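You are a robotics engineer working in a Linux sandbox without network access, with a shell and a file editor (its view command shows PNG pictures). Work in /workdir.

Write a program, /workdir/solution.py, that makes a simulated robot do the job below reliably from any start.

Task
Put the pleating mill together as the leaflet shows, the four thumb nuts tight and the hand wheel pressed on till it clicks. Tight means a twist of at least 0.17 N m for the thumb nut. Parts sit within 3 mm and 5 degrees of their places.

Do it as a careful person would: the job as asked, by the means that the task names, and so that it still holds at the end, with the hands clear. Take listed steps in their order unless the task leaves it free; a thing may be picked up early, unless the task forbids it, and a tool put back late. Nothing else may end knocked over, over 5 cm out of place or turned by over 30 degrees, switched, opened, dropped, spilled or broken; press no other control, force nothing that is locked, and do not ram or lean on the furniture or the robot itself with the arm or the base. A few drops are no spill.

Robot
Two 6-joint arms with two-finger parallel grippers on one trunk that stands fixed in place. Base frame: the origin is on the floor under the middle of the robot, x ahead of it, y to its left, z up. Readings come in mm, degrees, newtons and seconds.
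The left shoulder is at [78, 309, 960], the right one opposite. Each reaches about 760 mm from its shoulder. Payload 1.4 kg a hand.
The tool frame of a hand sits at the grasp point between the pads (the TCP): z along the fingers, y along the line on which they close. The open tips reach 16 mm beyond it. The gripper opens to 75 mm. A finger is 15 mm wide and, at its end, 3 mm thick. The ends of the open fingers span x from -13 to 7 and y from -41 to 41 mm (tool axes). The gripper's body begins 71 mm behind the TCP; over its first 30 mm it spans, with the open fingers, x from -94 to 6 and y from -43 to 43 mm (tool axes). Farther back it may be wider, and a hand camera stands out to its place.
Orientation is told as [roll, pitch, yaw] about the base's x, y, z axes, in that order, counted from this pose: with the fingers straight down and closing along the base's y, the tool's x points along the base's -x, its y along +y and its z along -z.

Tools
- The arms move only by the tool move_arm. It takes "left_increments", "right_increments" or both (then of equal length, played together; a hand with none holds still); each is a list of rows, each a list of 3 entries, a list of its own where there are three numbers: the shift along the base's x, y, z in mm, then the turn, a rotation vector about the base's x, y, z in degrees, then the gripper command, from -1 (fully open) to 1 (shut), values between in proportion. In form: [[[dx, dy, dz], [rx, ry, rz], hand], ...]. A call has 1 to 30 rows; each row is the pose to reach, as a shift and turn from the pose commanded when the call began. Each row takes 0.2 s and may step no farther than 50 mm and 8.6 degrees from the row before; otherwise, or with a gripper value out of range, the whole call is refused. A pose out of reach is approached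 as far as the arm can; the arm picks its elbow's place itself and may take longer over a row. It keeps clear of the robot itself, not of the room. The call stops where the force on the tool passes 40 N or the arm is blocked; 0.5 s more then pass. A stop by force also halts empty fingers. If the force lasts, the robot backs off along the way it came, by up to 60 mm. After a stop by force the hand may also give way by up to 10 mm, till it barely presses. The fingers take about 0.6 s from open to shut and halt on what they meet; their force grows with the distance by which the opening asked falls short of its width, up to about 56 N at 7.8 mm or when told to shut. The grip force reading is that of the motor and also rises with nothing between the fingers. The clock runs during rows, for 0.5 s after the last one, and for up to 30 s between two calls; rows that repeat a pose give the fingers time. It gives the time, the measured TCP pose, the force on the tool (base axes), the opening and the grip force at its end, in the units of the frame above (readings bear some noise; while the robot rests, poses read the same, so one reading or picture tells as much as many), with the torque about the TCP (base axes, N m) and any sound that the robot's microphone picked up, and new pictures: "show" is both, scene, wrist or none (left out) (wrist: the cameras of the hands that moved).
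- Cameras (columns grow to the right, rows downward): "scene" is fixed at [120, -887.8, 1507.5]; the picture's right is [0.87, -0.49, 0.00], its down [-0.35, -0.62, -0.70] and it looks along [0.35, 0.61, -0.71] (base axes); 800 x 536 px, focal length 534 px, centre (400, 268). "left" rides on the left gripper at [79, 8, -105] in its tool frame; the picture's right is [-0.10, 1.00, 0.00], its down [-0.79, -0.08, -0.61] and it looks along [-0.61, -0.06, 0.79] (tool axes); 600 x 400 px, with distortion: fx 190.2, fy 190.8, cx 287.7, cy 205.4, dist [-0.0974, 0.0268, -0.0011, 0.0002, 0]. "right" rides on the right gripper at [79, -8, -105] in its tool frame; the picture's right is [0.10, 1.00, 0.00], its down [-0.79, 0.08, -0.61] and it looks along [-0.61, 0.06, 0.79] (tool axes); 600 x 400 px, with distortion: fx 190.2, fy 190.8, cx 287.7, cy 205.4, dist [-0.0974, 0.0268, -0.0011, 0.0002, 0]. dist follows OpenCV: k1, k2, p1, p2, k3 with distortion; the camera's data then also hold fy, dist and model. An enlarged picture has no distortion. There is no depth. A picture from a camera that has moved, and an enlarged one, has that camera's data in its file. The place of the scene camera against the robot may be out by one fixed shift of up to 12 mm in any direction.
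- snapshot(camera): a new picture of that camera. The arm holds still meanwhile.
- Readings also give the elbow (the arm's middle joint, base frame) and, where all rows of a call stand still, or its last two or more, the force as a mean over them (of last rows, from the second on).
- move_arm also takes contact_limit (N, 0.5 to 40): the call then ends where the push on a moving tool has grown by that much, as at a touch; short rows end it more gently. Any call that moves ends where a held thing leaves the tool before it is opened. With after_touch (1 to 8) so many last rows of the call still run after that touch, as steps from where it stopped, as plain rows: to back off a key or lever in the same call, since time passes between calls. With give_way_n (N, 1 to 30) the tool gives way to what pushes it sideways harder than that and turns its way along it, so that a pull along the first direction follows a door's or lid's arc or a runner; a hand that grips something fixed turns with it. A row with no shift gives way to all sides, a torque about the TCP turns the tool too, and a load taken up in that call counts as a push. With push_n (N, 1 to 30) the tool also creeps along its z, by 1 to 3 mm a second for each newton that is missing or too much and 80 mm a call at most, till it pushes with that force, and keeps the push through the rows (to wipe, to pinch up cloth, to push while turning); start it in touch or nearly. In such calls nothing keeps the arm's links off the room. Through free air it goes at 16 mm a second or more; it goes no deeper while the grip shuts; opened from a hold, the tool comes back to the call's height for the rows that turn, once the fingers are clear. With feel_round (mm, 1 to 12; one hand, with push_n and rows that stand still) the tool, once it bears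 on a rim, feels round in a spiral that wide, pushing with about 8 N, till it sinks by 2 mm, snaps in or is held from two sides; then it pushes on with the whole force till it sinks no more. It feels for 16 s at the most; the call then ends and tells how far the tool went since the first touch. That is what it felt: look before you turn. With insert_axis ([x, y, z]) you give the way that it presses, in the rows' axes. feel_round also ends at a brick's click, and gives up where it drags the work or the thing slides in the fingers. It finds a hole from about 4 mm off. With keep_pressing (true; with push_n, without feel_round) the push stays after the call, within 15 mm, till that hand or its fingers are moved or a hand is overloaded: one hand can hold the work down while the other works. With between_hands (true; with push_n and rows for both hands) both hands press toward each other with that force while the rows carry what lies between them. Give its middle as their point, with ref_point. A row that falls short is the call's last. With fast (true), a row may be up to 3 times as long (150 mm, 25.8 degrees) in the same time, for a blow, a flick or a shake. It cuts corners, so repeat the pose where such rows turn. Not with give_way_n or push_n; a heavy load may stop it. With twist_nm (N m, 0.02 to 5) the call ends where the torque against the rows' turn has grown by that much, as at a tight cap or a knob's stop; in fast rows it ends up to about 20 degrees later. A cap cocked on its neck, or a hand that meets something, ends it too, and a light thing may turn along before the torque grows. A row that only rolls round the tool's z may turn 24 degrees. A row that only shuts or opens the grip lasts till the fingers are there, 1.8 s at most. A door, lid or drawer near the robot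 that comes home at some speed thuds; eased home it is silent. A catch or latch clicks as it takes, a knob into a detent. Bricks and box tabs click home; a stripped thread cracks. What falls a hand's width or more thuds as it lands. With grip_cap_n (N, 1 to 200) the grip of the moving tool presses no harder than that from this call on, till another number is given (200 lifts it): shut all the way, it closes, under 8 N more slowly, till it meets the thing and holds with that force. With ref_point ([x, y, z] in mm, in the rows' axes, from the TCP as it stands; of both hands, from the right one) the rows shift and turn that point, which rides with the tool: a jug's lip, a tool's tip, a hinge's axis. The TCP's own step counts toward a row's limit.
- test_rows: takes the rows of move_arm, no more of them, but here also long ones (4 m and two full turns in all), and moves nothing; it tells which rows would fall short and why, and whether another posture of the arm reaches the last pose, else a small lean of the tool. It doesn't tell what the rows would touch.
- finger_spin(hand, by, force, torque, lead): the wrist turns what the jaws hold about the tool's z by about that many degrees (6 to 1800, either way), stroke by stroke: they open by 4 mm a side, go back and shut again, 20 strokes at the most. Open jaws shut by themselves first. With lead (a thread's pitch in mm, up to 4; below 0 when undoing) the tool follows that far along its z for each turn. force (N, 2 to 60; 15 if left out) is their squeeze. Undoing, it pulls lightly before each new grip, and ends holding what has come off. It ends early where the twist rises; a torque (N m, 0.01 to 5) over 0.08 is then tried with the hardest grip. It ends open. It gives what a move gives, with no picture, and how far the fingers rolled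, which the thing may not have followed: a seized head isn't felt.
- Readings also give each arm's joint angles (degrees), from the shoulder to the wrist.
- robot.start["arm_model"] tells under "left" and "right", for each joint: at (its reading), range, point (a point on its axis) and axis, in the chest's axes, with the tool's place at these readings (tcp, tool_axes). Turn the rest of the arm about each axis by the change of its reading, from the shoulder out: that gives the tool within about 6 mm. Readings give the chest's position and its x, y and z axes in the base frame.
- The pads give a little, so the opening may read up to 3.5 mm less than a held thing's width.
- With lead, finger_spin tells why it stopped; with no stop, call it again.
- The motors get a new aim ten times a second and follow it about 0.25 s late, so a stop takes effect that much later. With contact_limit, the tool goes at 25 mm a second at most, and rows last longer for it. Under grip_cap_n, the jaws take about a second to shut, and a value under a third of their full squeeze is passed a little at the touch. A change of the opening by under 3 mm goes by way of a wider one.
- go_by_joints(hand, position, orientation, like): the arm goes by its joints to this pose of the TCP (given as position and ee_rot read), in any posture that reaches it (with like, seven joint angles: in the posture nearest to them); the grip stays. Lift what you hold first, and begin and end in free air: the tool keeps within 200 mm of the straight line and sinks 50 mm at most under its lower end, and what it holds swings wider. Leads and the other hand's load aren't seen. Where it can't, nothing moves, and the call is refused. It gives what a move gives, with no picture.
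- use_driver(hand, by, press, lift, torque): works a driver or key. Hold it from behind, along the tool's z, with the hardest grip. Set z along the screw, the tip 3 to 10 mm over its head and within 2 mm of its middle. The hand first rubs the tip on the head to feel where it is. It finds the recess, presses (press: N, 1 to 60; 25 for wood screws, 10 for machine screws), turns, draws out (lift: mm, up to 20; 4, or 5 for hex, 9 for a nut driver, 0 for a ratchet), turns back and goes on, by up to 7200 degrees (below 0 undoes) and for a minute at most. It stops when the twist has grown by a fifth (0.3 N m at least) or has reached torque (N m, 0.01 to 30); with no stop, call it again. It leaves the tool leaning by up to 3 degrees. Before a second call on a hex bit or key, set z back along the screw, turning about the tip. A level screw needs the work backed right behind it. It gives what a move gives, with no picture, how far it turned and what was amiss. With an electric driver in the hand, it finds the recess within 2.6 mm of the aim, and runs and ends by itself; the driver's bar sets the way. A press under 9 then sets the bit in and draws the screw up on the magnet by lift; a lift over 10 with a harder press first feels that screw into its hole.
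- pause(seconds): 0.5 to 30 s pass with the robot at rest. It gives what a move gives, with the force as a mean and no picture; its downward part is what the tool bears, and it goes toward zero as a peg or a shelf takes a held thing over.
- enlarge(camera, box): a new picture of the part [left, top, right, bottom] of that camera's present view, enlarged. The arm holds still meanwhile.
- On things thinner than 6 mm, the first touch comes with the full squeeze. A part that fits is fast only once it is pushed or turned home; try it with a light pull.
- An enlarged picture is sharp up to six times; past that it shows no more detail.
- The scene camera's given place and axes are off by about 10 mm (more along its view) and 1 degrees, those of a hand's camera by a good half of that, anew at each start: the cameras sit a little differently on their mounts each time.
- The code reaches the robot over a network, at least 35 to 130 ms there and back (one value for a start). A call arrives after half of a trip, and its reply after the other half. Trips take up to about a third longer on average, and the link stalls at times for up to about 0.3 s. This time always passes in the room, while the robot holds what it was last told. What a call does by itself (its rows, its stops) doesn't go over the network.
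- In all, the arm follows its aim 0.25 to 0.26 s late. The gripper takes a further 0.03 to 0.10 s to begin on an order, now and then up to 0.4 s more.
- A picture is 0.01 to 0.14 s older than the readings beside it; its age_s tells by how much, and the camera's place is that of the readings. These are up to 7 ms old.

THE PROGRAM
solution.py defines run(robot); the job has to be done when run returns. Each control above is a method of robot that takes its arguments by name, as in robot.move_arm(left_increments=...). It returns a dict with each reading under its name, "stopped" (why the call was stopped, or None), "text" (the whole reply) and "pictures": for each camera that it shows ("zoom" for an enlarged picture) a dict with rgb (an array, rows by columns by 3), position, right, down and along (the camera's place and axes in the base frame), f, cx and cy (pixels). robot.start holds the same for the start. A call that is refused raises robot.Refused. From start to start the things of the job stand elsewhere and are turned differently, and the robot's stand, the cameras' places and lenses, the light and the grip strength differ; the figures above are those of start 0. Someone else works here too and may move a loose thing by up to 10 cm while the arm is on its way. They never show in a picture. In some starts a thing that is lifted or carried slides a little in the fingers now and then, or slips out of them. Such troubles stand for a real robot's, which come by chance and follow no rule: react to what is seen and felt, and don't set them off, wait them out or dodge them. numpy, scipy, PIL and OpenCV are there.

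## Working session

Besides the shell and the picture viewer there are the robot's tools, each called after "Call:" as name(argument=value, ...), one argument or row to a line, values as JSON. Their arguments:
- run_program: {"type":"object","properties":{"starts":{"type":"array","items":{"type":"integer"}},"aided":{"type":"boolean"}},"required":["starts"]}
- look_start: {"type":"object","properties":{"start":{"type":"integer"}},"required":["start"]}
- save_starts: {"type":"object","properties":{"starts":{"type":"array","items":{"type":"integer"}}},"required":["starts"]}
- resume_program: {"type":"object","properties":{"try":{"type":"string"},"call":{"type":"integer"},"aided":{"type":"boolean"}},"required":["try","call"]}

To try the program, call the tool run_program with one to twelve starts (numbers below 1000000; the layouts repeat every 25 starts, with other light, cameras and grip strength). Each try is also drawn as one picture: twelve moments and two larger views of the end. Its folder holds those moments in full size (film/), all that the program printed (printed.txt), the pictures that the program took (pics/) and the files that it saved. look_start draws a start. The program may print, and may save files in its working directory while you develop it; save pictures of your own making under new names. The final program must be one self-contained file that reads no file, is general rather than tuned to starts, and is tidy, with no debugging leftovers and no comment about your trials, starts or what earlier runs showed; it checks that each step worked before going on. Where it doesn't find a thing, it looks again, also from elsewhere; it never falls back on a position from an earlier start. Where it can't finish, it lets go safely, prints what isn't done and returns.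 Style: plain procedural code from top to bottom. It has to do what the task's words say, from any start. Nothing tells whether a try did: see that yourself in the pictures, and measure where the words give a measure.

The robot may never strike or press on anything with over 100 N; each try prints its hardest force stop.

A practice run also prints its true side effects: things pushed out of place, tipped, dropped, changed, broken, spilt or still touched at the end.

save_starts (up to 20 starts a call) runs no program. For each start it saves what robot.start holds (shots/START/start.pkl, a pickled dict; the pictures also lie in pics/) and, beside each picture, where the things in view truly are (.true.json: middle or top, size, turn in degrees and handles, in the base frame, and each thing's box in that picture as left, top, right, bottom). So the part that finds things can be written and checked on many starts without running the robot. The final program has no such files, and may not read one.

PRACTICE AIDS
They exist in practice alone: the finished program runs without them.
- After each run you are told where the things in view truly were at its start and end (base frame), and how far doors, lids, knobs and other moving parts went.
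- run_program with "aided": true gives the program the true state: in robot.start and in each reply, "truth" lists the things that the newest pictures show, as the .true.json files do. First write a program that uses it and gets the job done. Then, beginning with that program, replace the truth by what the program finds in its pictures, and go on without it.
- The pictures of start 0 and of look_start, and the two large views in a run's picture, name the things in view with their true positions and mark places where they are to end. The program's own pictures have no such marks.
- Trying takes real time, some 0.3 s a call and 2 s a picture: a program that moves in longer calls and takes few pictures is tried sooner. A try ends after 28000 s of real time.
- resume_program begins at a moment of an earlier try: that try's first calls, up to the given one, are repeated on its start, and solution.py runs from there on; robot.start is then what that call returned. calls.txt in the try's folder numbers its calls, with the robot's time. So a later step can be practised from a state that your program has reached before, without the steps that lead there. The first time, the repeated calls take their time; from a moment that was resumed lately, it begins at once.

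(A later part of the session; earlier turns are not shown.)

```bash
cd /workdir; cat dev/t_lean.py; cat build.py; cat dev/dv.py
```

```text
exec(open('/workdir/dev/dv.py').read())
def say(*a): pass
ims=[]
L=load_run('runs/045_start330')
print([len(grasps_of(k)[0]) for k in ('steel roller','brass roller')])
for n,p in ((77,(466,-265)),(104,(466,-265)),(75,(587,-182)),(78,(543,-181))):
    v=get_view(L,n-1); job['things']=v['things']
    f=[f for f in v['fits'] if f[0]=='cheek'][0][3]; p=np.r_[apply(f,SHAPES['cheek']['corners']).mean(0)[:2],720]
    t=time.time(); T,s=search_leaning(v,'cheek',p); score_of(v,'cheek',T,solids(others_than()))
    print(n,p,round(time.time()-t,1),s,job['why'],apply(T,[0,0,29]),up_of(T),apply(T,SHAPES['cheek']['corners'])[:,2].min(),is_taken('cheek',T))
    ims.append(draw(v,[(SHAPES['cheek'],T)]))
L=load_run('runs/045_start327')
for n in (175,190,195,204,163):
    v=get_view(L,n-1); job['things']=v['things']; k='pressure bar'
    fs=[f for f in v['fits'] if f[0]==k]; f=max(fs,key=lambda f:score_of(v,k,f[1],solids(others_than())))[1]
    p=np.r_[apply(f,SHAPES[k]['corners']).mean(0)[:2],726]
    t=time.time(); T,s=search_leaning(v,k,p); print(n,f[:3,3],'taken',is_taken(k,f),round(time.time()-t,1),s,T[:3,3],is_taken(k,T))
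    if len(ims)<6: ims.append(draw(v,[(SHAPES[k],f)]))
save(ims,3,W=(480,320))
"""python build.py [final] [stop=N] [from=RUNDIR:CALL] [extra dev files...] -> solution.py"""
import glob, sys, re, pickle, zlib, base64
final = 'final' in sys.argv
opts = dict(a.split('=') for a in sys.argv[1:] if '=' in a)
text = '\n\n'.join(open(f).read().strip('\n') + '\n' for f in sorted(glob.glob('/workdir/src/[a-z]_*.py')))
if final:
    text = ''.join(l for l in text.splitlines(True) if not l.rstrip().endswith('# dev'))
else:
    text += '\nSTOP = %s\ndef resumed(): assemble()\n' % opts.get('stop', 99)
    for f in sys.argv[1:]:
        if '=' not in f: text += '\n\n' + open(f).read()
    if 'from' in opts:
        d, n = opts['from'].split(':')
        L = pickle.load(open(glob.glob('/workdir/runs/%s*/log.pkl' % d)[0], 'rb'))
        print({k: v[0] for k, v in L['states'].items()})
        text += '\nRESUME = (%d, %r)\n' % (int(n), base64.b64encode(zlib.compress(L['states'][int(n)][1])))
    text += open('/workdir/dev/hooks.py').read()
compile(text, 'solution.py', 'exec')
open('/workdir/solution.py', 'w').write(text)
print(len(text.splitlines()), 'lines')
import sys, pickle, glob, time
import numpy as np
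np.set_printoptions(precision=2,suppress=True,linewidth=200)
for f in sorted(glob.glob('/workdir/src/[a-y]_*.py')): exec(compile(open(f).read(),f,'exec'))
from PIL import Image
def picview(p,T=None):
    if T is None:
        R=np.c_[p['right'],p['down'],p['along']]; u,_,v=np.linalg.svd(R); T=pose(p['position'],u@v)
    return make_view(p['rgb'],T,p['f'],p['cx'],p['cy'])
def draw(view,items,others=(),sc=2,img=None):
    if img is None: img=cv2.resize(view['rgb'],None,fx=sc,fy=sc,interpolation=cv2.INTER_CUBIC)
    for i,(sh,T) in enumerate(items):
        k=seen_edges(view,sh,T,list(others)+[it for j,it in enumerate(items) if j!=i])
        if not len(k): continue
        _,px,_=outline(view,sh['edges'][k],T)
        for u in (px+.5)*sc-.5: cv2.circle(img,(int(u[0]*16),int(u[1]*16)),14,[(0,255,0),(255,255,0),(0,255,255),(255,0,255)][i%4],-1,cv2.LINE_AA,4)
    return img
def crop(img,view,sh,T,sc=2,m=15):
    u=(project(view,apply(T,sh['corners']))+.5)*sc
    a=np.maximum(u.min(0)-m,0).astype(int); b=(u.max(0)+m).astype(int); return img[a[1]:max(b[1],a[1]+2),a[0]:max(b[0],a[0]+2)]
def save(ims,cols=2,out='/workdir/pics/m.png',W=None):
    ims=[m for m in ims if m.size]
    if W: ims=[cv2.resize(m,None,fx=min(W[0]/m.shape[1],W[1]/m.shape[0]),fy=min(W[0]/m.shape[1],W[1]/m.shape[0]),interpolation=cv2.INTER_AREA) for m in ims]
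    w=max(m.shape[1] for m in ims);h=max(m.shape[0] for m in ims)
    O=np.zeros((h*((len(ims)+cols-1)//cols),w*cols,3),'u1')
    for i,m in enumerate(ims): O[i//cols*h:i//cols*h+m.shape[0],i%cols*w:i%cols*w+m.shape[1]]=m
    Image.fromarray(O).save(out)
def fit_geo(build,G,names,obs,iters=5,reach=(4,3,2.5,2,2),spread=(20,20,20,10,10,10),verbose=True):
    """obs: list of [view,T,others]"""
    G=dict(G)
    for it in range(iters):
        rc=reach[min(it,len(reach)-1)]
        sh=build(G); dsh=[build({**G,n:G[n]+1e-3}) for n in names]
        A=np.eye(len(names))*1.0; b=np.zeros(len(names)); ss=[]
        for o in obs:
            v,T,others=o
            T,s,n=fit_shape([v],sh,T,np.array(spread,float),others,reaches=(rc,rc,rc)); o[1]=T; ss.append(s)
            k=seen_edges(v,sh,T,others)
            if len(k)<10: continue
            P,px,nr=outline(v,sh['edges'][k],T); gap,w=find_edges(v,px,nr,rc); w=w/(1+(gap/(.35*rc))**2)**2
            J=pixel_rates(v,P,nr,T)
            D=np.array([np.sum((outline(v,d['edges'][k],T)[1]-px)*nr,1)/1e-3 if len(d['edges'])==len(sh['edges']) else 0*gap for d in dsh]).T
            H=J.T@(J*w[:,None])+np.diag(1/np.square(spread)); Pm=lambda X: X-J@np.linalg.solve(H,J.T@(X*(w[:,None] if X.ndim>1 else w)))
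            D2=Pm(D); A+=D2.T@(D2*w[:,None]); b+=D2.T@(w*gap)
        d=np.linalg.solve(A,b)*1.3
        for n,x in zip(names,d): G[n]+=x
        if verbose and (it==iters-1): print('share %.3f'%np.mean(ss),{n:round(float(G[n]),2) for n in names})
    return G
def load_run(d):
    """returns LOG with views holding pictures; installs arms/job"""
    L=pickle.load(open(d+'/log.pkl','rb'))
    if 'arms' in L: arms.update(L['arms']); job.update(L['job'])
    else:
        a,j=pickle.loads(L['states'][max(L['states'])][1]); arms.update(a); job.update(j)
    for a in arms.values(): a.pop('skin',None)
    L['files']=sorted(glob.glob(d+'/pics/*_zoom.png'),key=lambda f:int(f.split('/')[-1].split('_')[0]))[-len(L['views']):]
    return L
def get_view(L,n,fresh=False):
    m=L['views'][n]; v=dict(m); v.update(make_view(np.array(Image.open(L['files'][n]).convert('RGB')),m['T'],m['f'],m['cx'],m['cy']))
    if fresh: return refresh(v)
    v['hand']=finger_things(v['tool'],v['opening'])+[(GRIPPER_BODY,v['tool'])]
    return v

def recal(L):
    """recalibrate an old log under the present model"""
    for h in HANDS:
        arms[h]['errors']=np.r_[arms[h]['errors'][:16],0,0,0]; arms[h]['shift']=np.zeros(3)
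    job['sightings']=[s for s in job['sightings'] if joints_for(s[0],chain(s[0],s[1])[0])[1]>22 or s[0]=='left']
    calibrate(); calibrate()
```

```bash
cd /workdir; cat src/z_run.py; cat src/i_handling.py
```

```text
# ---------------------------------------------------------------- the job

STEPS = ([('cheek', (0, y, 0)) for y in (43, -43)] + [('steel roller', (0, 0, 24)), ('brass roller', (0, 0, 49.8)), ('feed block', (-44, 0, 0))]
         + [('side guide', (-44, y, 36)) for y in (23, -23)] + [('tray', (47.4, 0, 0))] + [('pressure bar', (0, y, 58)) for y in (43, -43)]
         + [('spring', (x, y, 70)) for x, y in POSTS] + [('top plate', (0, 0, 90))] + [('thumb nut', (x, y, 94.4)) for x, y in POSTS]
         + [('hand wheel', (0, -66, 23.7))])
MILL_SURVEY = [(420, -110, 15), (450, -200, 20), (420, -20, 20), (470, -110, 25), (380, -160, 8), (450, -300, 20)]


def look_at_fingers(hand):
    lens = arms[hand]['lens']
    return enlarged(hand, np.array([-0.62, -0.29, 0.62, 0.54]) * lens['f'] + [lens['cx'], lens['cy']] * 2)


def find_mill():
    """Looks for the base from one place after another, and takes the first good sight of it as the start of the calibration."""
    for x, y, tilt in MILL_SURVEY:
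        move('right', [pose([x, y, 990], tool_turn(8, tilt))], opening=FULL_OPENING)
        wait(0.5)
        view = look_wide('right')
        T, share = find_base(view, red_places(view), span(42, 6))
        say('base', share, T is not None and (T[:3, 3], turn_of(T)))  # dev
        if share > 0.45 and abs(T[2, 3] - BASE_TOP) < 30 and lean_of(T) < 12:
            job['mill'] = pose([T[0, 3], T[1, 3], BASE_TOP], rz(yaw_of(T)))
            note_sighting(view, T)
            return True
    return False


def get_ready():
    """Finds how the cameras sit, where the mill stands, how the arms err and where the parts lie. Gives what was not found."""
    job.update(sightings=[], things=[])
    for hand, T in (('left', pose([330, 400, 960], tool_turn(10, 5))), ('right', pose([420, -110, 990], tool_turn(8, 15)))):
        views = [look_at_fingers(hand)]
        move(hand, [T], opening=22)
        error, share = fit_camera_mount(views + [look_at_fingers(hand)])
        say('mount', hand, error, share)  # dev
        arms[hand]['mount error'] = arms[hand]['errors'][10:16] = error
    if not find_mill() or not calibrate_arm('right', 5):
        return ['base']
    park('right')
    if not calibrate_arm('left', 5):
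        return ['base']
    arms['left']['parked'] = False
    job['things'] = [{'kind': 'base', 'T': job['mill'], 'state': 'fixed'}]
    say('mill', job['mill'][:3, 3], yaw_of(job['mill']), arms['right']['errors'], arms['left']['errors'], job['misses'].std(0))  # dev
    for fallen in (False, True):
        survey(fallen)
        take_doubtful()
    job['table'] = table_map()
    return missing_kinds()


def find_again():
    """Looks for parts that are not where they were; what stood on the rack may have gone with it."""
    if any(kind in ON_RACK for kind in missing_kinds()):
        job['things'] = [thing for thing in job['things'] if thing['kind'] != 'rack']
    survey(True, job.pop('last seen', None))
    take_doubtful()


def mount(plan, seat):
    """Puts the part that was picked up by this plan into its seat."""
    hand, thing, back = plan['hand'], plan['thing'], inv(plan['same'])
    thing.update(seat=seat, place=plan['place'], opening=plan['openings'][1], grip=thing['grip'] @ back, planned=thing['planned'] @ back)
    if thing['kind'] == 'thumb nut':
        return put_nut_on(hand, seat, plan['same'] @ plan['grasp'])
    if thing['kind'] == 'hand wheel':
        return press_wheel_on(hand, seat)
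    return seat_tray(hand, plan['place']) if thing['kind'] == 'tray' else insert(hand, plan['place'])


def carry_out(plan, seat):
    """Rakes the part, or takes it to its seat or to the table, as planned; the hand ends empty. Tells whether the part is seated."""
    hand, thing = plan['hand'], plan['thing']
    if 'shift' in plan:
        rake(plan)
        return False
    say('PLAN', thing['kind'], hand, 'place' in plan, plan['cost'], plan['width'], plan['grasp'][:3, 3], [(T[:3, 3], round(tilt_of(T)), round(room_to_move(hand, T))) for T in plan['tools']], np.array(plan['openings']))  # dev
    if not pick(plan):
        thing['shunned'] = thing.get('shunned', []) + [plan['tools'][0]]
        if len(thing['shunned']) > 3 and thing['state'] == 'loose':
            forget(thing)
    elif 'place' not in plan:
        put_down(hand, plan['tools'][1] @ inv(plan['grasp']), plan['openings'][1])
    elif mount(plan, seat):
        return True
    if arms[hand]['held'] is not None:
        say('ASIDE')  # dev
        set_aside(hand)
    return False


def bring_out():
    """Moves parts that the growing mill would shut off to open places, while it is still bare."""
    for kind, last in {kind: k for k, (kind, _) in enumerate(STEPS) if kind not in ON_RACK}.items():
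        built = [{'kind': other, 'T': job['mill'] @ pose(p), 'state': 'placed'} for other, p in STEPS[:last]]
        for attempt in range(5):
            if 'last seen' in job:
                find_again()
            plan = cheapest([early_plan(thing, pose(STEPS[last][1]), built) for thing in things_of(kind, 'loose')])
            if plan is None:
                break
            carry_out(plan, None)


def do_step(kind, seat):
    """Gets one part into its seat, by way of other places where need be, and anew after each mishap."""
    placed = len(things_of(kind, 'placed'))
    for attempt in range(14):
        if 'last seen' in job or not things_of(kind, 'loose'):
            find_again()
        if not things_of(kind, 'loose') or len(things_of(kind, 'placed')) > placed:
            return False
        plan = plan_step(kind, seat)
        if plan is None or plan['cost'] > 30 + attempt:
            plan = rake_plan(things_of(kind, 'loose')) or plan
        if plan is None:
            forget(things_of(kind, 'loose')[0])
        elif carry_out(plan, seat):
            return True
    return False


def assemble():
    """Goes through the leaflet's steps in their order, and stops at one that fails."""
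    while job['done'] < len(STEPS):
        kind, p = STEPS[job['done']]
        mark(kind)  # dev
        if job['done'] >= STOP: return  # dev
        if not do_step(kind, pose(p)):
            return
        job['done'] += 1


def run(robot):
    start_arms(robot)
    job['done'] = 0
    try:
        missing = get_ready()
        if missing:
            print('Not found:', ', '.join(missing))
        if 'base' not in missing:
            bring_out()
            assemble()
            for hand in HANDS:
                park(hand)
    except robot.Refused as refusal:
        print('A call was refused:', refusal)
    if job['done'] < len(STEPS):
        print('Not done:', ', '.join(kind for kind, _ in STEPS[job['done']:]))
    else:
        print('The mill is put together: the nuts are tight and the wheel has clicked on.')
# ---------------------------------------------------------------- picking up and putting down

WEIGHTS = {'steel roller': 3.0, 'brass roller': 3.3, 'cheek': 1.4, 'pressure bar': 1.0, 'top plate': 1.0, 'feed block': 0.7}
UP = np.array([0, 0, 1.0])
AIMS = [(0, 0), (0.8, 0), (-0.7, 0), (0.4, 0.8), (0.4, -0.8), (1.5, 0), (-1.4, 0), (0, 1.5), (0, -1.5)]


def miss_of(hand, T, out=UP):
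    """How far the tool, or the underside of what it holds, is aside of the line along out on which it would be with the tool at T."""
    held, points = arms[hand]['held'], np.zeros((1, 3))
    if held is not None:
        corners = SHAPES[held['kind']]['corners']
        points = apply(held['grip'], corners * [0.7, 0.7, 0])
    return norm(np.cross(apply(tool_pose(hand), points) - apply(T, points), out)).max()


def come_down(hand, T, tolerance, out=UP):
    """Comes to T from above and always from the same side, so that friction and play act alike each time.

    The joints stick and slip, so it tries till the readings are near enough. Gives the reason if it cannot get there."""
    above = shifted(raised(hand, T, 7), out * [7, 7, 0])
    above = chain(hand, joints_for(hand, above)[0] + np.array([0.55, 0, 0, 0, 0.5, 0.5]) * out[2])[0]
    for attempt in range(6):
        path = straight(aimed_pose(hand), above) + [between(above, T, share) for share in [0, *eased(3, 2)]]
        stopped, along = follow(hand, path, trust=1 / (attempt + 1.3)), (tool_pose(hand) - T)[:3, 3] @ out
        say('  down', (tool_pose(hand) - T)[:3, 3], miss_of(hand, T, out))  # dev
        if attempt and miss_of(hand, T, out) > 9:
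            return 'held up'
        if stopped or miss_of(hand, T, out) < tolerance * (1 + 0.15 * attempt) and abs(along) < max(1.8 + 0.3 * attempt, tolerance / 2):
            break
    arms[hand]['told'] = None
    return stopped


def sink(hand, height, pace, **options):
    """Goes straight down from there till the tool is at this height."""
    T = aimed_pose(hand)
    return move(hand, [shifted(T, [0, 0, height - T[2, 3]])], pace, trust=0, **options)


def let_arm_rest(hand):
    if room_to_move(hand, tool_pose(hand)) < 45:
        wait(0.7)


def forget(thing):
    say('forget', thing['kind'], thing['T'][:3, 3])  # dev
    job['last seen'] = thing['T'][:3, 3]
    job['things'] = [other for other in job['things'] if other is not thing]


def recheck(view, thing, reach):
    """Brings a loose part's pose up to date, or forgets the part if it is gone. Gives how far it lay from where it was expected."""
    others, before = solids(others_than(thing)), thing['T']
    if share_in_sight(view, SHAPES[thing['kind']], before, others) < 0.5:
        return 0
    T, score = search_near(view, thing['kind'], before, others, reach)
    say('recheck', thing['kind'], offset(before, T), score, np.array(job['why']))  # dev
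    if score < (0.23 if reach > 6 else 0.12):
        forget(thing)
        return np.inf
    thing['T'] = T
    return norm(corners_of(thing) - apply(before, SHAPES[thing['kind']]['corners'])).max()


def is_clear(hand, T, opening, things, floor=TABLE):
    return room_to_move(hand, T) > -3 and headroom(T, hand_points(hand, opening), height_maps(things), floor=floor)[0, 0] > -1


def way_out(T):
    """The steepest direction along the pads."""
    return unit(np.array([0, 0, 1]) - T[2, 1] * T[:3, 1])


def is_holding(hand):
    held = arms[hand]['held']
    return held is not None and max(held['width'] - 5, 0.7) < opening_of(hand) < held['width'] + 4


def held_solid(hand):
    held = arms[hand]['held']
    return SHAPES[held['kind']], tool_pose(hand) @ held['grip']


def held_pose(view, held, reach, fall=0):
    """How the part sits between the pads, sought within reach of where it was and that much farther down, and the share of its edges seen there."""
    shape, tool, others = SHAPES[held['kind']], view['tool'], solids(others_than())
    T, R = tool @ held['grip'], np.kron(np.eye(2), held['grip'][:3, :3])
    swivel = 0.0 if held['kind'] == 'hand wheel' and reach < 5 else 1.0
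    spread = [reach, 0.4, reach, 1, 0.2 + 1.3 * reach * swivel, 1] if reach else [0.7, 0.2, 0.7, 0.3, 0.1 + swivel, 0.3]
    if reach:
        poses = [tool @ pose([0, 0, 6], ry(angle)) @ pose([0, 0, -6]) @ held['grip'] for angle in span(0.37 * reach ** 2 * swivel, 3)]
        moves = grid(span(reach, 1.0), np.arange(-reach - fall, reach + 1)) @ [np.cross(tool[:3, 1], way_out(tool)), way_out(tool)]
        T, _ = best_match(view, shape, poses, moves, others, slack=3)
    prior = shifted(tool @ held['grip'], way_out(tool) * min((T - tool @ held['grip'])[:3, 3] @ way_out(tool) + reach, 0))
    T, share, _ = fit_shape([view], shape, T, R.T @ np.diag(1 / np.square(spread)) @ R, others, (7, 6, 5, 4, 3, 2.5, 2, 2), prior)
    say('held', reach, fall, offset(inv(held['grip']), inv(T) @ tool), share)  # dev
    return inv(tool) @ T, share


def fit_held(hand, view):
    """Brings the held part's place in the hand up to date, and tells whether it was seen.

    It is also sought lower down, and farther off if it fits worse than before; the more it would have moved, the better it has to fit there."""
    held = arms[hand]['held']
    grip, share = held_pose(view, held, 0 if held['share'] else 4)
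    for reach, fall, usual in ((4, 0, 0.8), (4, 26, 0), (10, 0, 0.7)):
        if fall or share < max(usual * held['share'], 0.3):
            other, better = held_pose(view, held, reach, fall)
            if better > share + max(0.06, *np.multiply(distance(other, held['grip']), [0.006, 0.012])):
                grip, share = other, better
    if share > 0.2:
        held.update(grip=grip, share=max(share, 0.9 * held['share']))
    return share > 0.2


def look_at_held(hand):
    shape, T = held_solid(hand)
    return look_at(hand, arms[hand]['held']['kind'], T, 8)


def pick(plan):
    """Takes up the part as planned. Gives False where things are not as expected, so that it is planned anew.

    A part that has slid far down in the fingers is put back."""
    hand, thing, opening = plan['hand'], plan['thing'], plan['openings'][0]
    relative = inv(thing['T']) @ plan['tools'][0]
    if travel(hand, raised(hand, plan['tools'][0], 50), opening):
        return False
    let_arm_rest(hand)
    view = look_at(hand, thing['kind'], thing['T'], 40)
    if recheck(view, thing, 12) > 14:
        return False
    for other in others_than(thing):
        if other['state'] == 'loose' and norm(other['T'][:2, 3] - thing['T'][:2, 3]) < 70:
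            recheck(view, other, 12)
    T = thing['T'] @ relative
    if not is_clear(hand, T, opening, others_than(thing), table_under(thing)):
        return False
    near = shifted(T, 10 * way_out(T))
    above = inv(thing['T']) @ raised(hand, near, max(corners_of(thing)[:, 2].max() + 19 - near[2, 3], 1))
    near = inv(thing['T']) @ near
    if come_down(hand, thing['T'] @ above, 9) or recheck(look_at(hand, thing['kind'], thing['T']), thing, 4) > 6:
        return False
    if miss_of(hand, thing['T'] @ above) > 0.9 and come_down(hand, thing['T'] @ above, 0.9):
        return False
    T = thing['T'] @ relative
    stopped = move(hand, [thing['T'] @ near, T], 6)
    say('at grasp', offset(T, tool_pose(hand)), job['reply'][hand + '_force'])  # dev
    if not stopped:
        set_opening(hand, plan['width'] - 11)
        grip = inv(plan['grasp']) if plan.get('askew') else inv(tool_pose(hand)) @ T @ inv(plan['grasp'])
        grip = pose(grip[:3, 3] * [1, 0, 1] + inv(plan['grasp'])[:3, 3] * [0, 1, 0], plan['grasp'][:3, :3].T)
        arms[hand]['held'] = thing
        thing.update(state='held', grip=grip, planned=grip, width=plan['width'], share=0)
        say('shut', opening_of(hand), job['reply'][hand + '_grasp_force'])  # dev
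    if stopped or not is_holding(hand):
        let_go(hand, opening, 'loose')
        return False
    T, weight = tool_pose(hand), np.array([0, 0, -WEIGHTS.get(thing['kind'], 0.0)])
    follow(hand, [T] + straight(T, raised(hand, T, 28), 9), load=(weight, apply(grip, SHAPES[thing['kind']]['corners'].mean(0))))
    say('lifted', (tool_pose(hand) - T)[:3, 3])  # dev
    if not is_holding(hand) or not fit_held(hand, look_at_held(hand)):
        return False
< truncated lines 318-347 >
...return
    come_down(hand, shifted(goal, [0, 0, 6]), 9)
    sink(hand, goal[2, 3], 2.5)
    say('put', offset(goal, tool_pose(hand)))  # dev
    let_go(hand, opening, 'loose')
    held.update(T=settled(held['kind'], pose([*held['T'][:2, 3], T[2, 3]], T[:3, :3])), relays=held.get('relays', 0) + 1, shunned=[])


def set_aside(hand):
    """Frees the hand after something went amiss: what it still holds goes onto the table, and what it has lost is forgotten."""
    held = arms[hand]['held']
    wait(1.0)
    if is_holding(hand) and fit_held(hand, look_at_held(hand)):
        grasp = inv(held['grip'])[None], np.array([held['width']]), np.zeros(1)
        sites = [table_site(held, {hand}, up) for up in [UPRIGHT] + FALLEN.get(held['kind'], [])]
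        for site in [dict(pick_site(held), shunned=[])] * (held['kind'] in ON_RACK) + sites:
            plan = best_grasp(hand, grasp, [dict(site, poses=[shifted(T, [0, 0, 8]) for T in site['poses']])])
            if plan:
                put_down(hand, site['poses'][plan['choices'][0]], plan['openings'][0])
                break
    if arms[hand]['held'] is None:
        return
    if is_holding(hand):
        x, y = free_places(held, {hand})[0]
        T = pose([x, y, TABLE], tool_turn(bearing(hand, [x, y]), 20))
        travel(hand, shifted(T, [0, 0, 2 - headroom(T, load_points(hand), height_maps([]))[0, 0]]))
    else:
        arms[hand]['load'] = NO_LOAD
    let_go(hand, min(held['width'] + 14, FULL_OPENING), 'loose')
    forget(held)


def hover(plan):
    """Takes the hand to where it sees the part that is to be pushed; gives the reason if it was stopped."""
    hand, start = plan['hand'], plan['tools'][0]
    say('PUSH', plan['thing']['kind'], hand, plan['shift'], start[:3, 3], tilt_of(start), room_to_move(hand, start), plan['cost'], plan['dip'])  # dev
    stopped = travel(hand, shifted(raised(hand, start, corners_of(plan['thing'])[:, 2].max() + 34 - start[2, 3]), plan['shift']), 30)
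    wait(0.7)
    return stopped


def push(plan, moved):
    """Pushes a part with the closed finger tips as planned; it has turned out to lie that far from where it was thought to."""
    hand, (start, end) = plan['hand'], (shifted(T, moved) for T in plan['tools'])
    move(hand, [raised(hand, start, corners_of(plan['thing'])[:, 2].max() + 26 - start[2, 3])], opening=0)
    come_down(hand, shifted(start, [0, 0, plan['dip']]), 2.5)
    move(hand, [start, end], 3, trust=0)
    say('pushed', (tool_pose(hand) - end)[:3, 3])  # dev
    move(hand, [shifted(end, 10 * unit(-plan['shift']))], 3)
    move(hand, [raised(hand, tool_pose(hand), 45)], 12)


def rake(plan):
    """Draws a part that cannot be gripped where it lies toward the arm; it is sought anew afterward."""
    thing, before = plan['thing'], plan['thing']['T']
    if not hover(plan) and recheck(look_at(plan['hand'], thing['kind'], before, 30), thing, 12) < 14:
        push(plan, (thing['T'] - before)[:3, 3])
        thing['T'] = shifted(thing['T'], plan['shift'])
        forget(thing)


# ---------------------------------------------------------------- putting parts into the mill

def mill_parts():
    return [(SHAPES[thing['kind']], thing['seat']) for thing in job['things'] if thing['state'] == 'placed']


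def fit_mill(views, mill, others):
    """The mill's pose as it appears in these views, of which the last shows all of it, and how well it fits."""
    whole = joined([(SHAPES['base'], np.eye(4))] + mill_parts())
    for reach, step, slack in ((4, 1.0, 2), (12, 1.5, 3)):
        T, _ = best_match(views[-1], whole, [mill], grid(span(reach, step), span(reach, step), span(reach / 2, 2)), others, slack)
        T, share, _ = fit_shape(views[-1:], whole, T, [3, 3, 3, 0.6, 0.6, 0.6], others, (6, 5, 4, 3, 2, 2))
        if share > 0.35:
            break
    before = T  # dev
    others = others + [(shape, T @ seat) for shape, seat in mill_parts()]
    T, fine, count = fit_shape(views, SHAPES['base'], T, [0.5, 0.5, 0.5, 0.2, 0.2, 0.2], others, (4, 3, 2.5, 2, 2))
    say('mill', offset(mill, T), share, offset(before, T)[:3], fine, count)  # dev
    return T if share > 0.25 else mill


def look_at_mill(hand, mill):
    return look(hand, apply(mill, SHAPES['base']['corners']), 0)


def sight(hand, mill):
    """Looks at the held part and the mill together; gives the mill's pose as it appears from here, or None if the part is not seen."""
    shape, T = held_solid(hand)
    corners = apply(T, shape['corners'])
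    views = [look(hand, np.vstack([corners, corners - [0, 0, 15]]), 10), look_at_mill(hand, mill)]
    return fit_mill(views, mill, [held_solid(hand)]) if fit_held(hand, views[0]) else None


def approach(hand, place):
    """Carries the held part to this place in the mill's frame; gives the mill's pose as it appears there, or None."""
    if travel(hand, job['mill'] @ place @ inv(arms[hand]['held']['grip'])) or not is_holding(hand):
        return None
    let_arm_rest(hand)
    return sight(hand, job['mill'])


def place_for(hand, place, leeway=0):
    """This place in the mill's frame, raised within the leeway if the part has slid so that the hand would not fit there; or None."""
    held = arms[hand]['held']
    shift, angle = distance(inv(held['grip']), inv(held['planned']))
    for height in np.arange(0, max(leeway, 1), 1.5) if shift > 1.5 or angle > 3 else ():
        if is_clear(hand, job['mill'] @ shifted(place, [0, 0, height]) @ inv(held['grip']), held['opening'], others_than()):
            return shifted(place, [0, 0, height])
    return place if shift < 4 and angle < 5 else None


def line_up(hand, place, mill, out=UP):
    """Brings the held part to this place in the mill's frame, by sight; gives the mill's pose as it appears there, or None."""
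    held = arms[hand]['held']
    for _ in range(3):
        if come_down(hand, mill @ place @ inv(held['grip']), 9, out) or not is_holding(hand):
            return None
        mill = sight(hand, mill)
        if mill is None:
            return None
        goal = mill @ place @ inv(held['grip'])
        say('line up', offset(mill @ place, tool_pose(hand) @ held['grip']), miss_of(hand, goal, out))  # dev
        if miss_of(hand, goal, out) < 4:
            break
    return None if miss_of(hand, goal, out) > 0.9 and come_down(hand, goal, 0.8, out) else mill


def lower(hand, seat, height, pace):
    """Lowers the held part to this height over its seat, unless something holds it up; gives the height that it has come to."""
    grip, start = arms[hand]['held']['grip'], aimed_pose(hand)[2, 3]
    level = (seat @ inv(grip))[2, 3]
    for z in np.linspace(start, level + height, int(abs(start - level - height) / 36) + 2)[1:]:
        stopped = sink(hand, z, pace)
        say('lower', z - level, offset(seat, tool_pose(hand) @ grip), job['reply'][hand + '_force'])  # dev
        if stopped or tool_pose(hand)[2, 3] > z + 9:
            break
    return tool_pose(hand)[2, 3] - level


def rock_down(hand, seat, height, push, aside):
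    """Rocks the held part and rubs it round a little while it is pushed down; gives the height that it has come to."""
    grip, (weight, point), T = arms[hand]['held']['grip'], arms[hand]['load'], tool_pose(hand)
    part, path = T @ grip, []
    for angle, z in zip(range(0, 1080, 60), np.minimum(np.arange(18) / 8, 1) * (seat[2, 3] + height - part[2, 3])):
        swing = min(angle / 240, 1, (1020 - angle) / 180)
        path.append(pose(part[:3, 3] + rz(0.65 * angle) @ [aside * swing, 0, z], turn(rz(angle) @ [2.5 * swing, 0, 0]) @ part[:3, :3]) @ inv(grip))
    follow(hand, path, load=(weight + [0, 0, push], point))
    follow(hand, [tool_pose(hand)] * 2, load=(weight, point))
    say('rocked', push, offset(seat, tool_pose(hand) @ grip))  # dev
    return (tool_pose(hand) @ grip)[2, 3] - seat[2, 3]


def thread_on(hand, planned, mill):
    """Lowers the held part onto its posts or pins or into its slots, till they guide it. Gives the mill's pose as it appears, or None."""
    held = arms[hand]['held']
    for x, y in AIMS:
        place = place_for(hand, planned, ENTRIES[held['kind']][2] - 2 - (planned - held['seat'])[2, 3])
        if place is None:
            return None
        entry, guided = np.array(ENTRIES[held['kind']])[::2] - (place - held['seat'])[2, 3]
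        mill = line_up(hand, shifted(place, [x, y, max(entry, 0) + 3]), mill)
        if mill is None:
            return None
        reached = lower(hand, mill @ place, max(entry - 9, -1.5), 2.2)
        if reached > max(entry - 3.5, guided, 4):
            reached = rock_down(hand, mill @ place, entry - 7, 0, 4.5)
        if reached < entry - 3.5 and entry > 7.5:
            reached = lower(hand, mill @ place, -1.5, 6)
        if max(4, guided) < reached < entry - 3.5:
            reached = rock_down(hand, mill @ place, max(reached - 20, -1.5), 2, 2)
            reached = lower(hand, mill @ place, -1.5, 6)
        if reached < max(4, guided):
            seen = sight(hand, mill)
            miss = offset((mill if seen is None else seen) @ place, tool_pose(hand) @ held['grip'])
            say('IN', held['kind'], miss, seen is not None, (place - held['seat'])[2, 3])  # dev
            if seen is not None and norm(miss[:2]) < 3.5 and miss[2] < max(4, guided) + 2 and norm(miss[3:]) < 8:
                held['place'] = place
                return seen
        if reached < entry - 3.5:
            move(hand, [shifted(tool_pose(hand), [0, 0, max(entry, 0) + 3 - reached])], 6)
    return None


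def lay_in(hand, place, mill):
    """Sets the tray's front edge down in the pocket, rubs it in between the side walls and lets go. Gives the mill's pose as it appears, or None."""
    held, edge, path = arms[hand]['held'], pose([-25, 0, 0]), [0]
    mill = None if mill is None or place_for(hand, place) is None else line_up(hand, shifted(place, [0, 0, 9]), mill)
    if mill is None:
        return None
    for aside in (4, 6, 9, 0):
        move(hand, [mill @ shifted(place, [-3, y, -3]) @ inv(held['grip']) for y in path], 2.2, trust=0)
        seen = sight(hand, mill)
        mill = mill if seen is None else seen
        miss = (inv(mill) @ tool_pose(hand) @ held['grip'] @ edge - place @ edge)[:3, 3]
        say('lay', np.array(path), miss, offset(mill @ place, tool_pose(hand) @ held['grip'])[3:], (place @ edge)[0, 3])  # dev
        if miss[2] < 1.7:
            break
        path = [-np.copysign(aside, miss[1]), 0]
    let_go(hand, held['opening'] + 2, 'loose')
    return mill


def place_in_mill(hand, thing, mill):
    """Looks how a part that was let go lies against its seat; gives the mill's pose, the offset and how well the picture bears that out."""
    kind, shape, seat = thing['kind'], SHAPES[thing['kind']], thing['seat']
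    wait(0.5)
    views = [look_at(hand, kind, mill @ seat), look_at_mill(hand, mill)]
    mill = fit_mill(views, mill, [(shape, mill @ seat)])
    others = [(SHAPES['base'], mill)] + [(other, mill @ place) for other, place in mill_parts()]
    if kind == 'tray':
        moves, spread = grid(span(13, 1.5) + 7.5, span(9, 1.5), [0]) @ mill[:3, :3].T, [4, 4, 2, 3, 3, 4]
        groups = [[nudged(mill @ seat, [0, 0, 2.5 * bool(a or b), a, b, c]) for c in (-5, 0, 5)] for a, b in grid([-5, 0, 5], [-6, 0, 6])]
        starts = [mill @ seat] + [best_match(views[0], shape, poses, moves, others, 3)[0] for poses in groups]
    else:
        out = np.array([0, -1, 0]) if kind == 'hand wheel' else UP
        moves, spread = np.outer(np.arange(-2, ENTRIES[kind][0] + 3, 0.7), mill[:3, :3] @ out), [*0.3 + 2.7 * np.abs(out), 0.5, 0.5, 0.3]
        starts = [best_match(views[0], shape, [mill @ seat], moves, others, 3)[0]]
    T, share, count = max((fit_shape(views[:1], shape, T, spread, others, (6, 5, 4, 3, 2, 2)) for T in starts), key=lambda fit: fit[1])
    say('SITS', kind, offset(mill @ seat, T), share, count)  # dev
    return mill, offset(mill @ seat, T), share


def homing_plan(hand, tray, miss):
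    """How to push the tray, which lies that far off its seat, forward and off a side wall on which it leans; or None."""
    ahead, aside, plans = max(miss[0], 0), miss[1] + 0.5 * miss[3], []
    turns = grid(bearing(hand, tray['T'][:3, 3]) + span(40, 20), np.arange(8, 56, 4), span(120, 15))
    for more in (0.5, 2, 4):
        way = job['mill'][:3, :3] @ unit(np.array([-ahead - more, -aside, 0]))
        plan = push_plan(hand, tray, way, np.hypot(ahead, miss[1]) + 5.5, tray['T'][2, 3] + 13, turns)
        plans.append(plan and dict(plan, cost=plan['cost'] + 1.5 * more))
    return cheapest(plans)


def seat_tray(hand, place):
    """Lays the held tray into the back of its pocket and pushes it home with the finger tips, each time that two looks agree on how it lies."""
    tray, plan = arms[hand]['held'], None
    mill = lay_in(hand, place, approach(hand, shifted(place, [0, 0, 15])))
    for attempt in range(20 * (mill is not None)):
        mill, miss, share = place_in_mill(hand, tray, mill)
        if share < 0.2 or norm(miss[:2]) < 2.8 and miss[2] < 1.7 and norm(miss[3:]) < 3.5:
            return count_as_placed(tray, share)
        found = nudged(tray['seat'], miss)
        if plan and distance(job['mill'] @ found, tray['T'])[0] < 2.5:
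            push(plan, (mill @ found - tray['T'])[:3, 3])
            plan = None
            continue
        tray['T'] = job['mill'] @ found
        plan = homing_plan(hand, tray, miss)
        if plan is None or hover(plan):
            break
    return False


def insert(hand, place):
    """Threads the held part on, lets it go and sees that it sits; if it sticks, it is rocked down."""
    held = arms[hand]['held']
    kind, seat = held['kind'], held['seat']
    mill = approach(hand, shifted(place, [0, 0, max(seat[2, 3] + ENTRIES[kind][0] - place[2, 3], 0) + 10]))
    mill = None if mill is None else thread_on(hand, place, mill)
    if mill is None:
        return False
    for attempt in range(3):
        let_go(hand, held['opening'], 'held')
        mill, miss, share = place_in_mill(hand, held, mill)
        if share < 0.2 or attempt == 2 or miss[2] < max(5.5 if 'roller' in kind else 2.2, (held['place'] - seat)[2, 3]):
            break
        T = mill @ shifted(seat, [0, 0, miss[2]]) @ inv(held['grip'])
        come_down(hand, shifted(T, 14 * way_out(T)), 1.5)
        move(hand, [T], 6)
        set_opening(hand, held['width'] - 11)
        arms[hand]['held'] = held
        say('again', offset(T, tool_pose(hand)), opening_of(hand))  # dev
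        rock_down(hand, mill @ held['place'], -3, 2, 2)
    return count_as_placed(held, share)


def count_as_placed(thing, share):
    """Takes the part as placed, unless too little of it was seen in its seat and it is found on the table instead."""
    thing.update(T=job['mill'] @ thing['seat'], state='placed')
    if share < 0.2:
        forget(thing)
        survey(True, job.pop('last seen'))
        if thing['kind'] not in missing_kinds():
            return False
        job['things'].append(thing)
    return True
```

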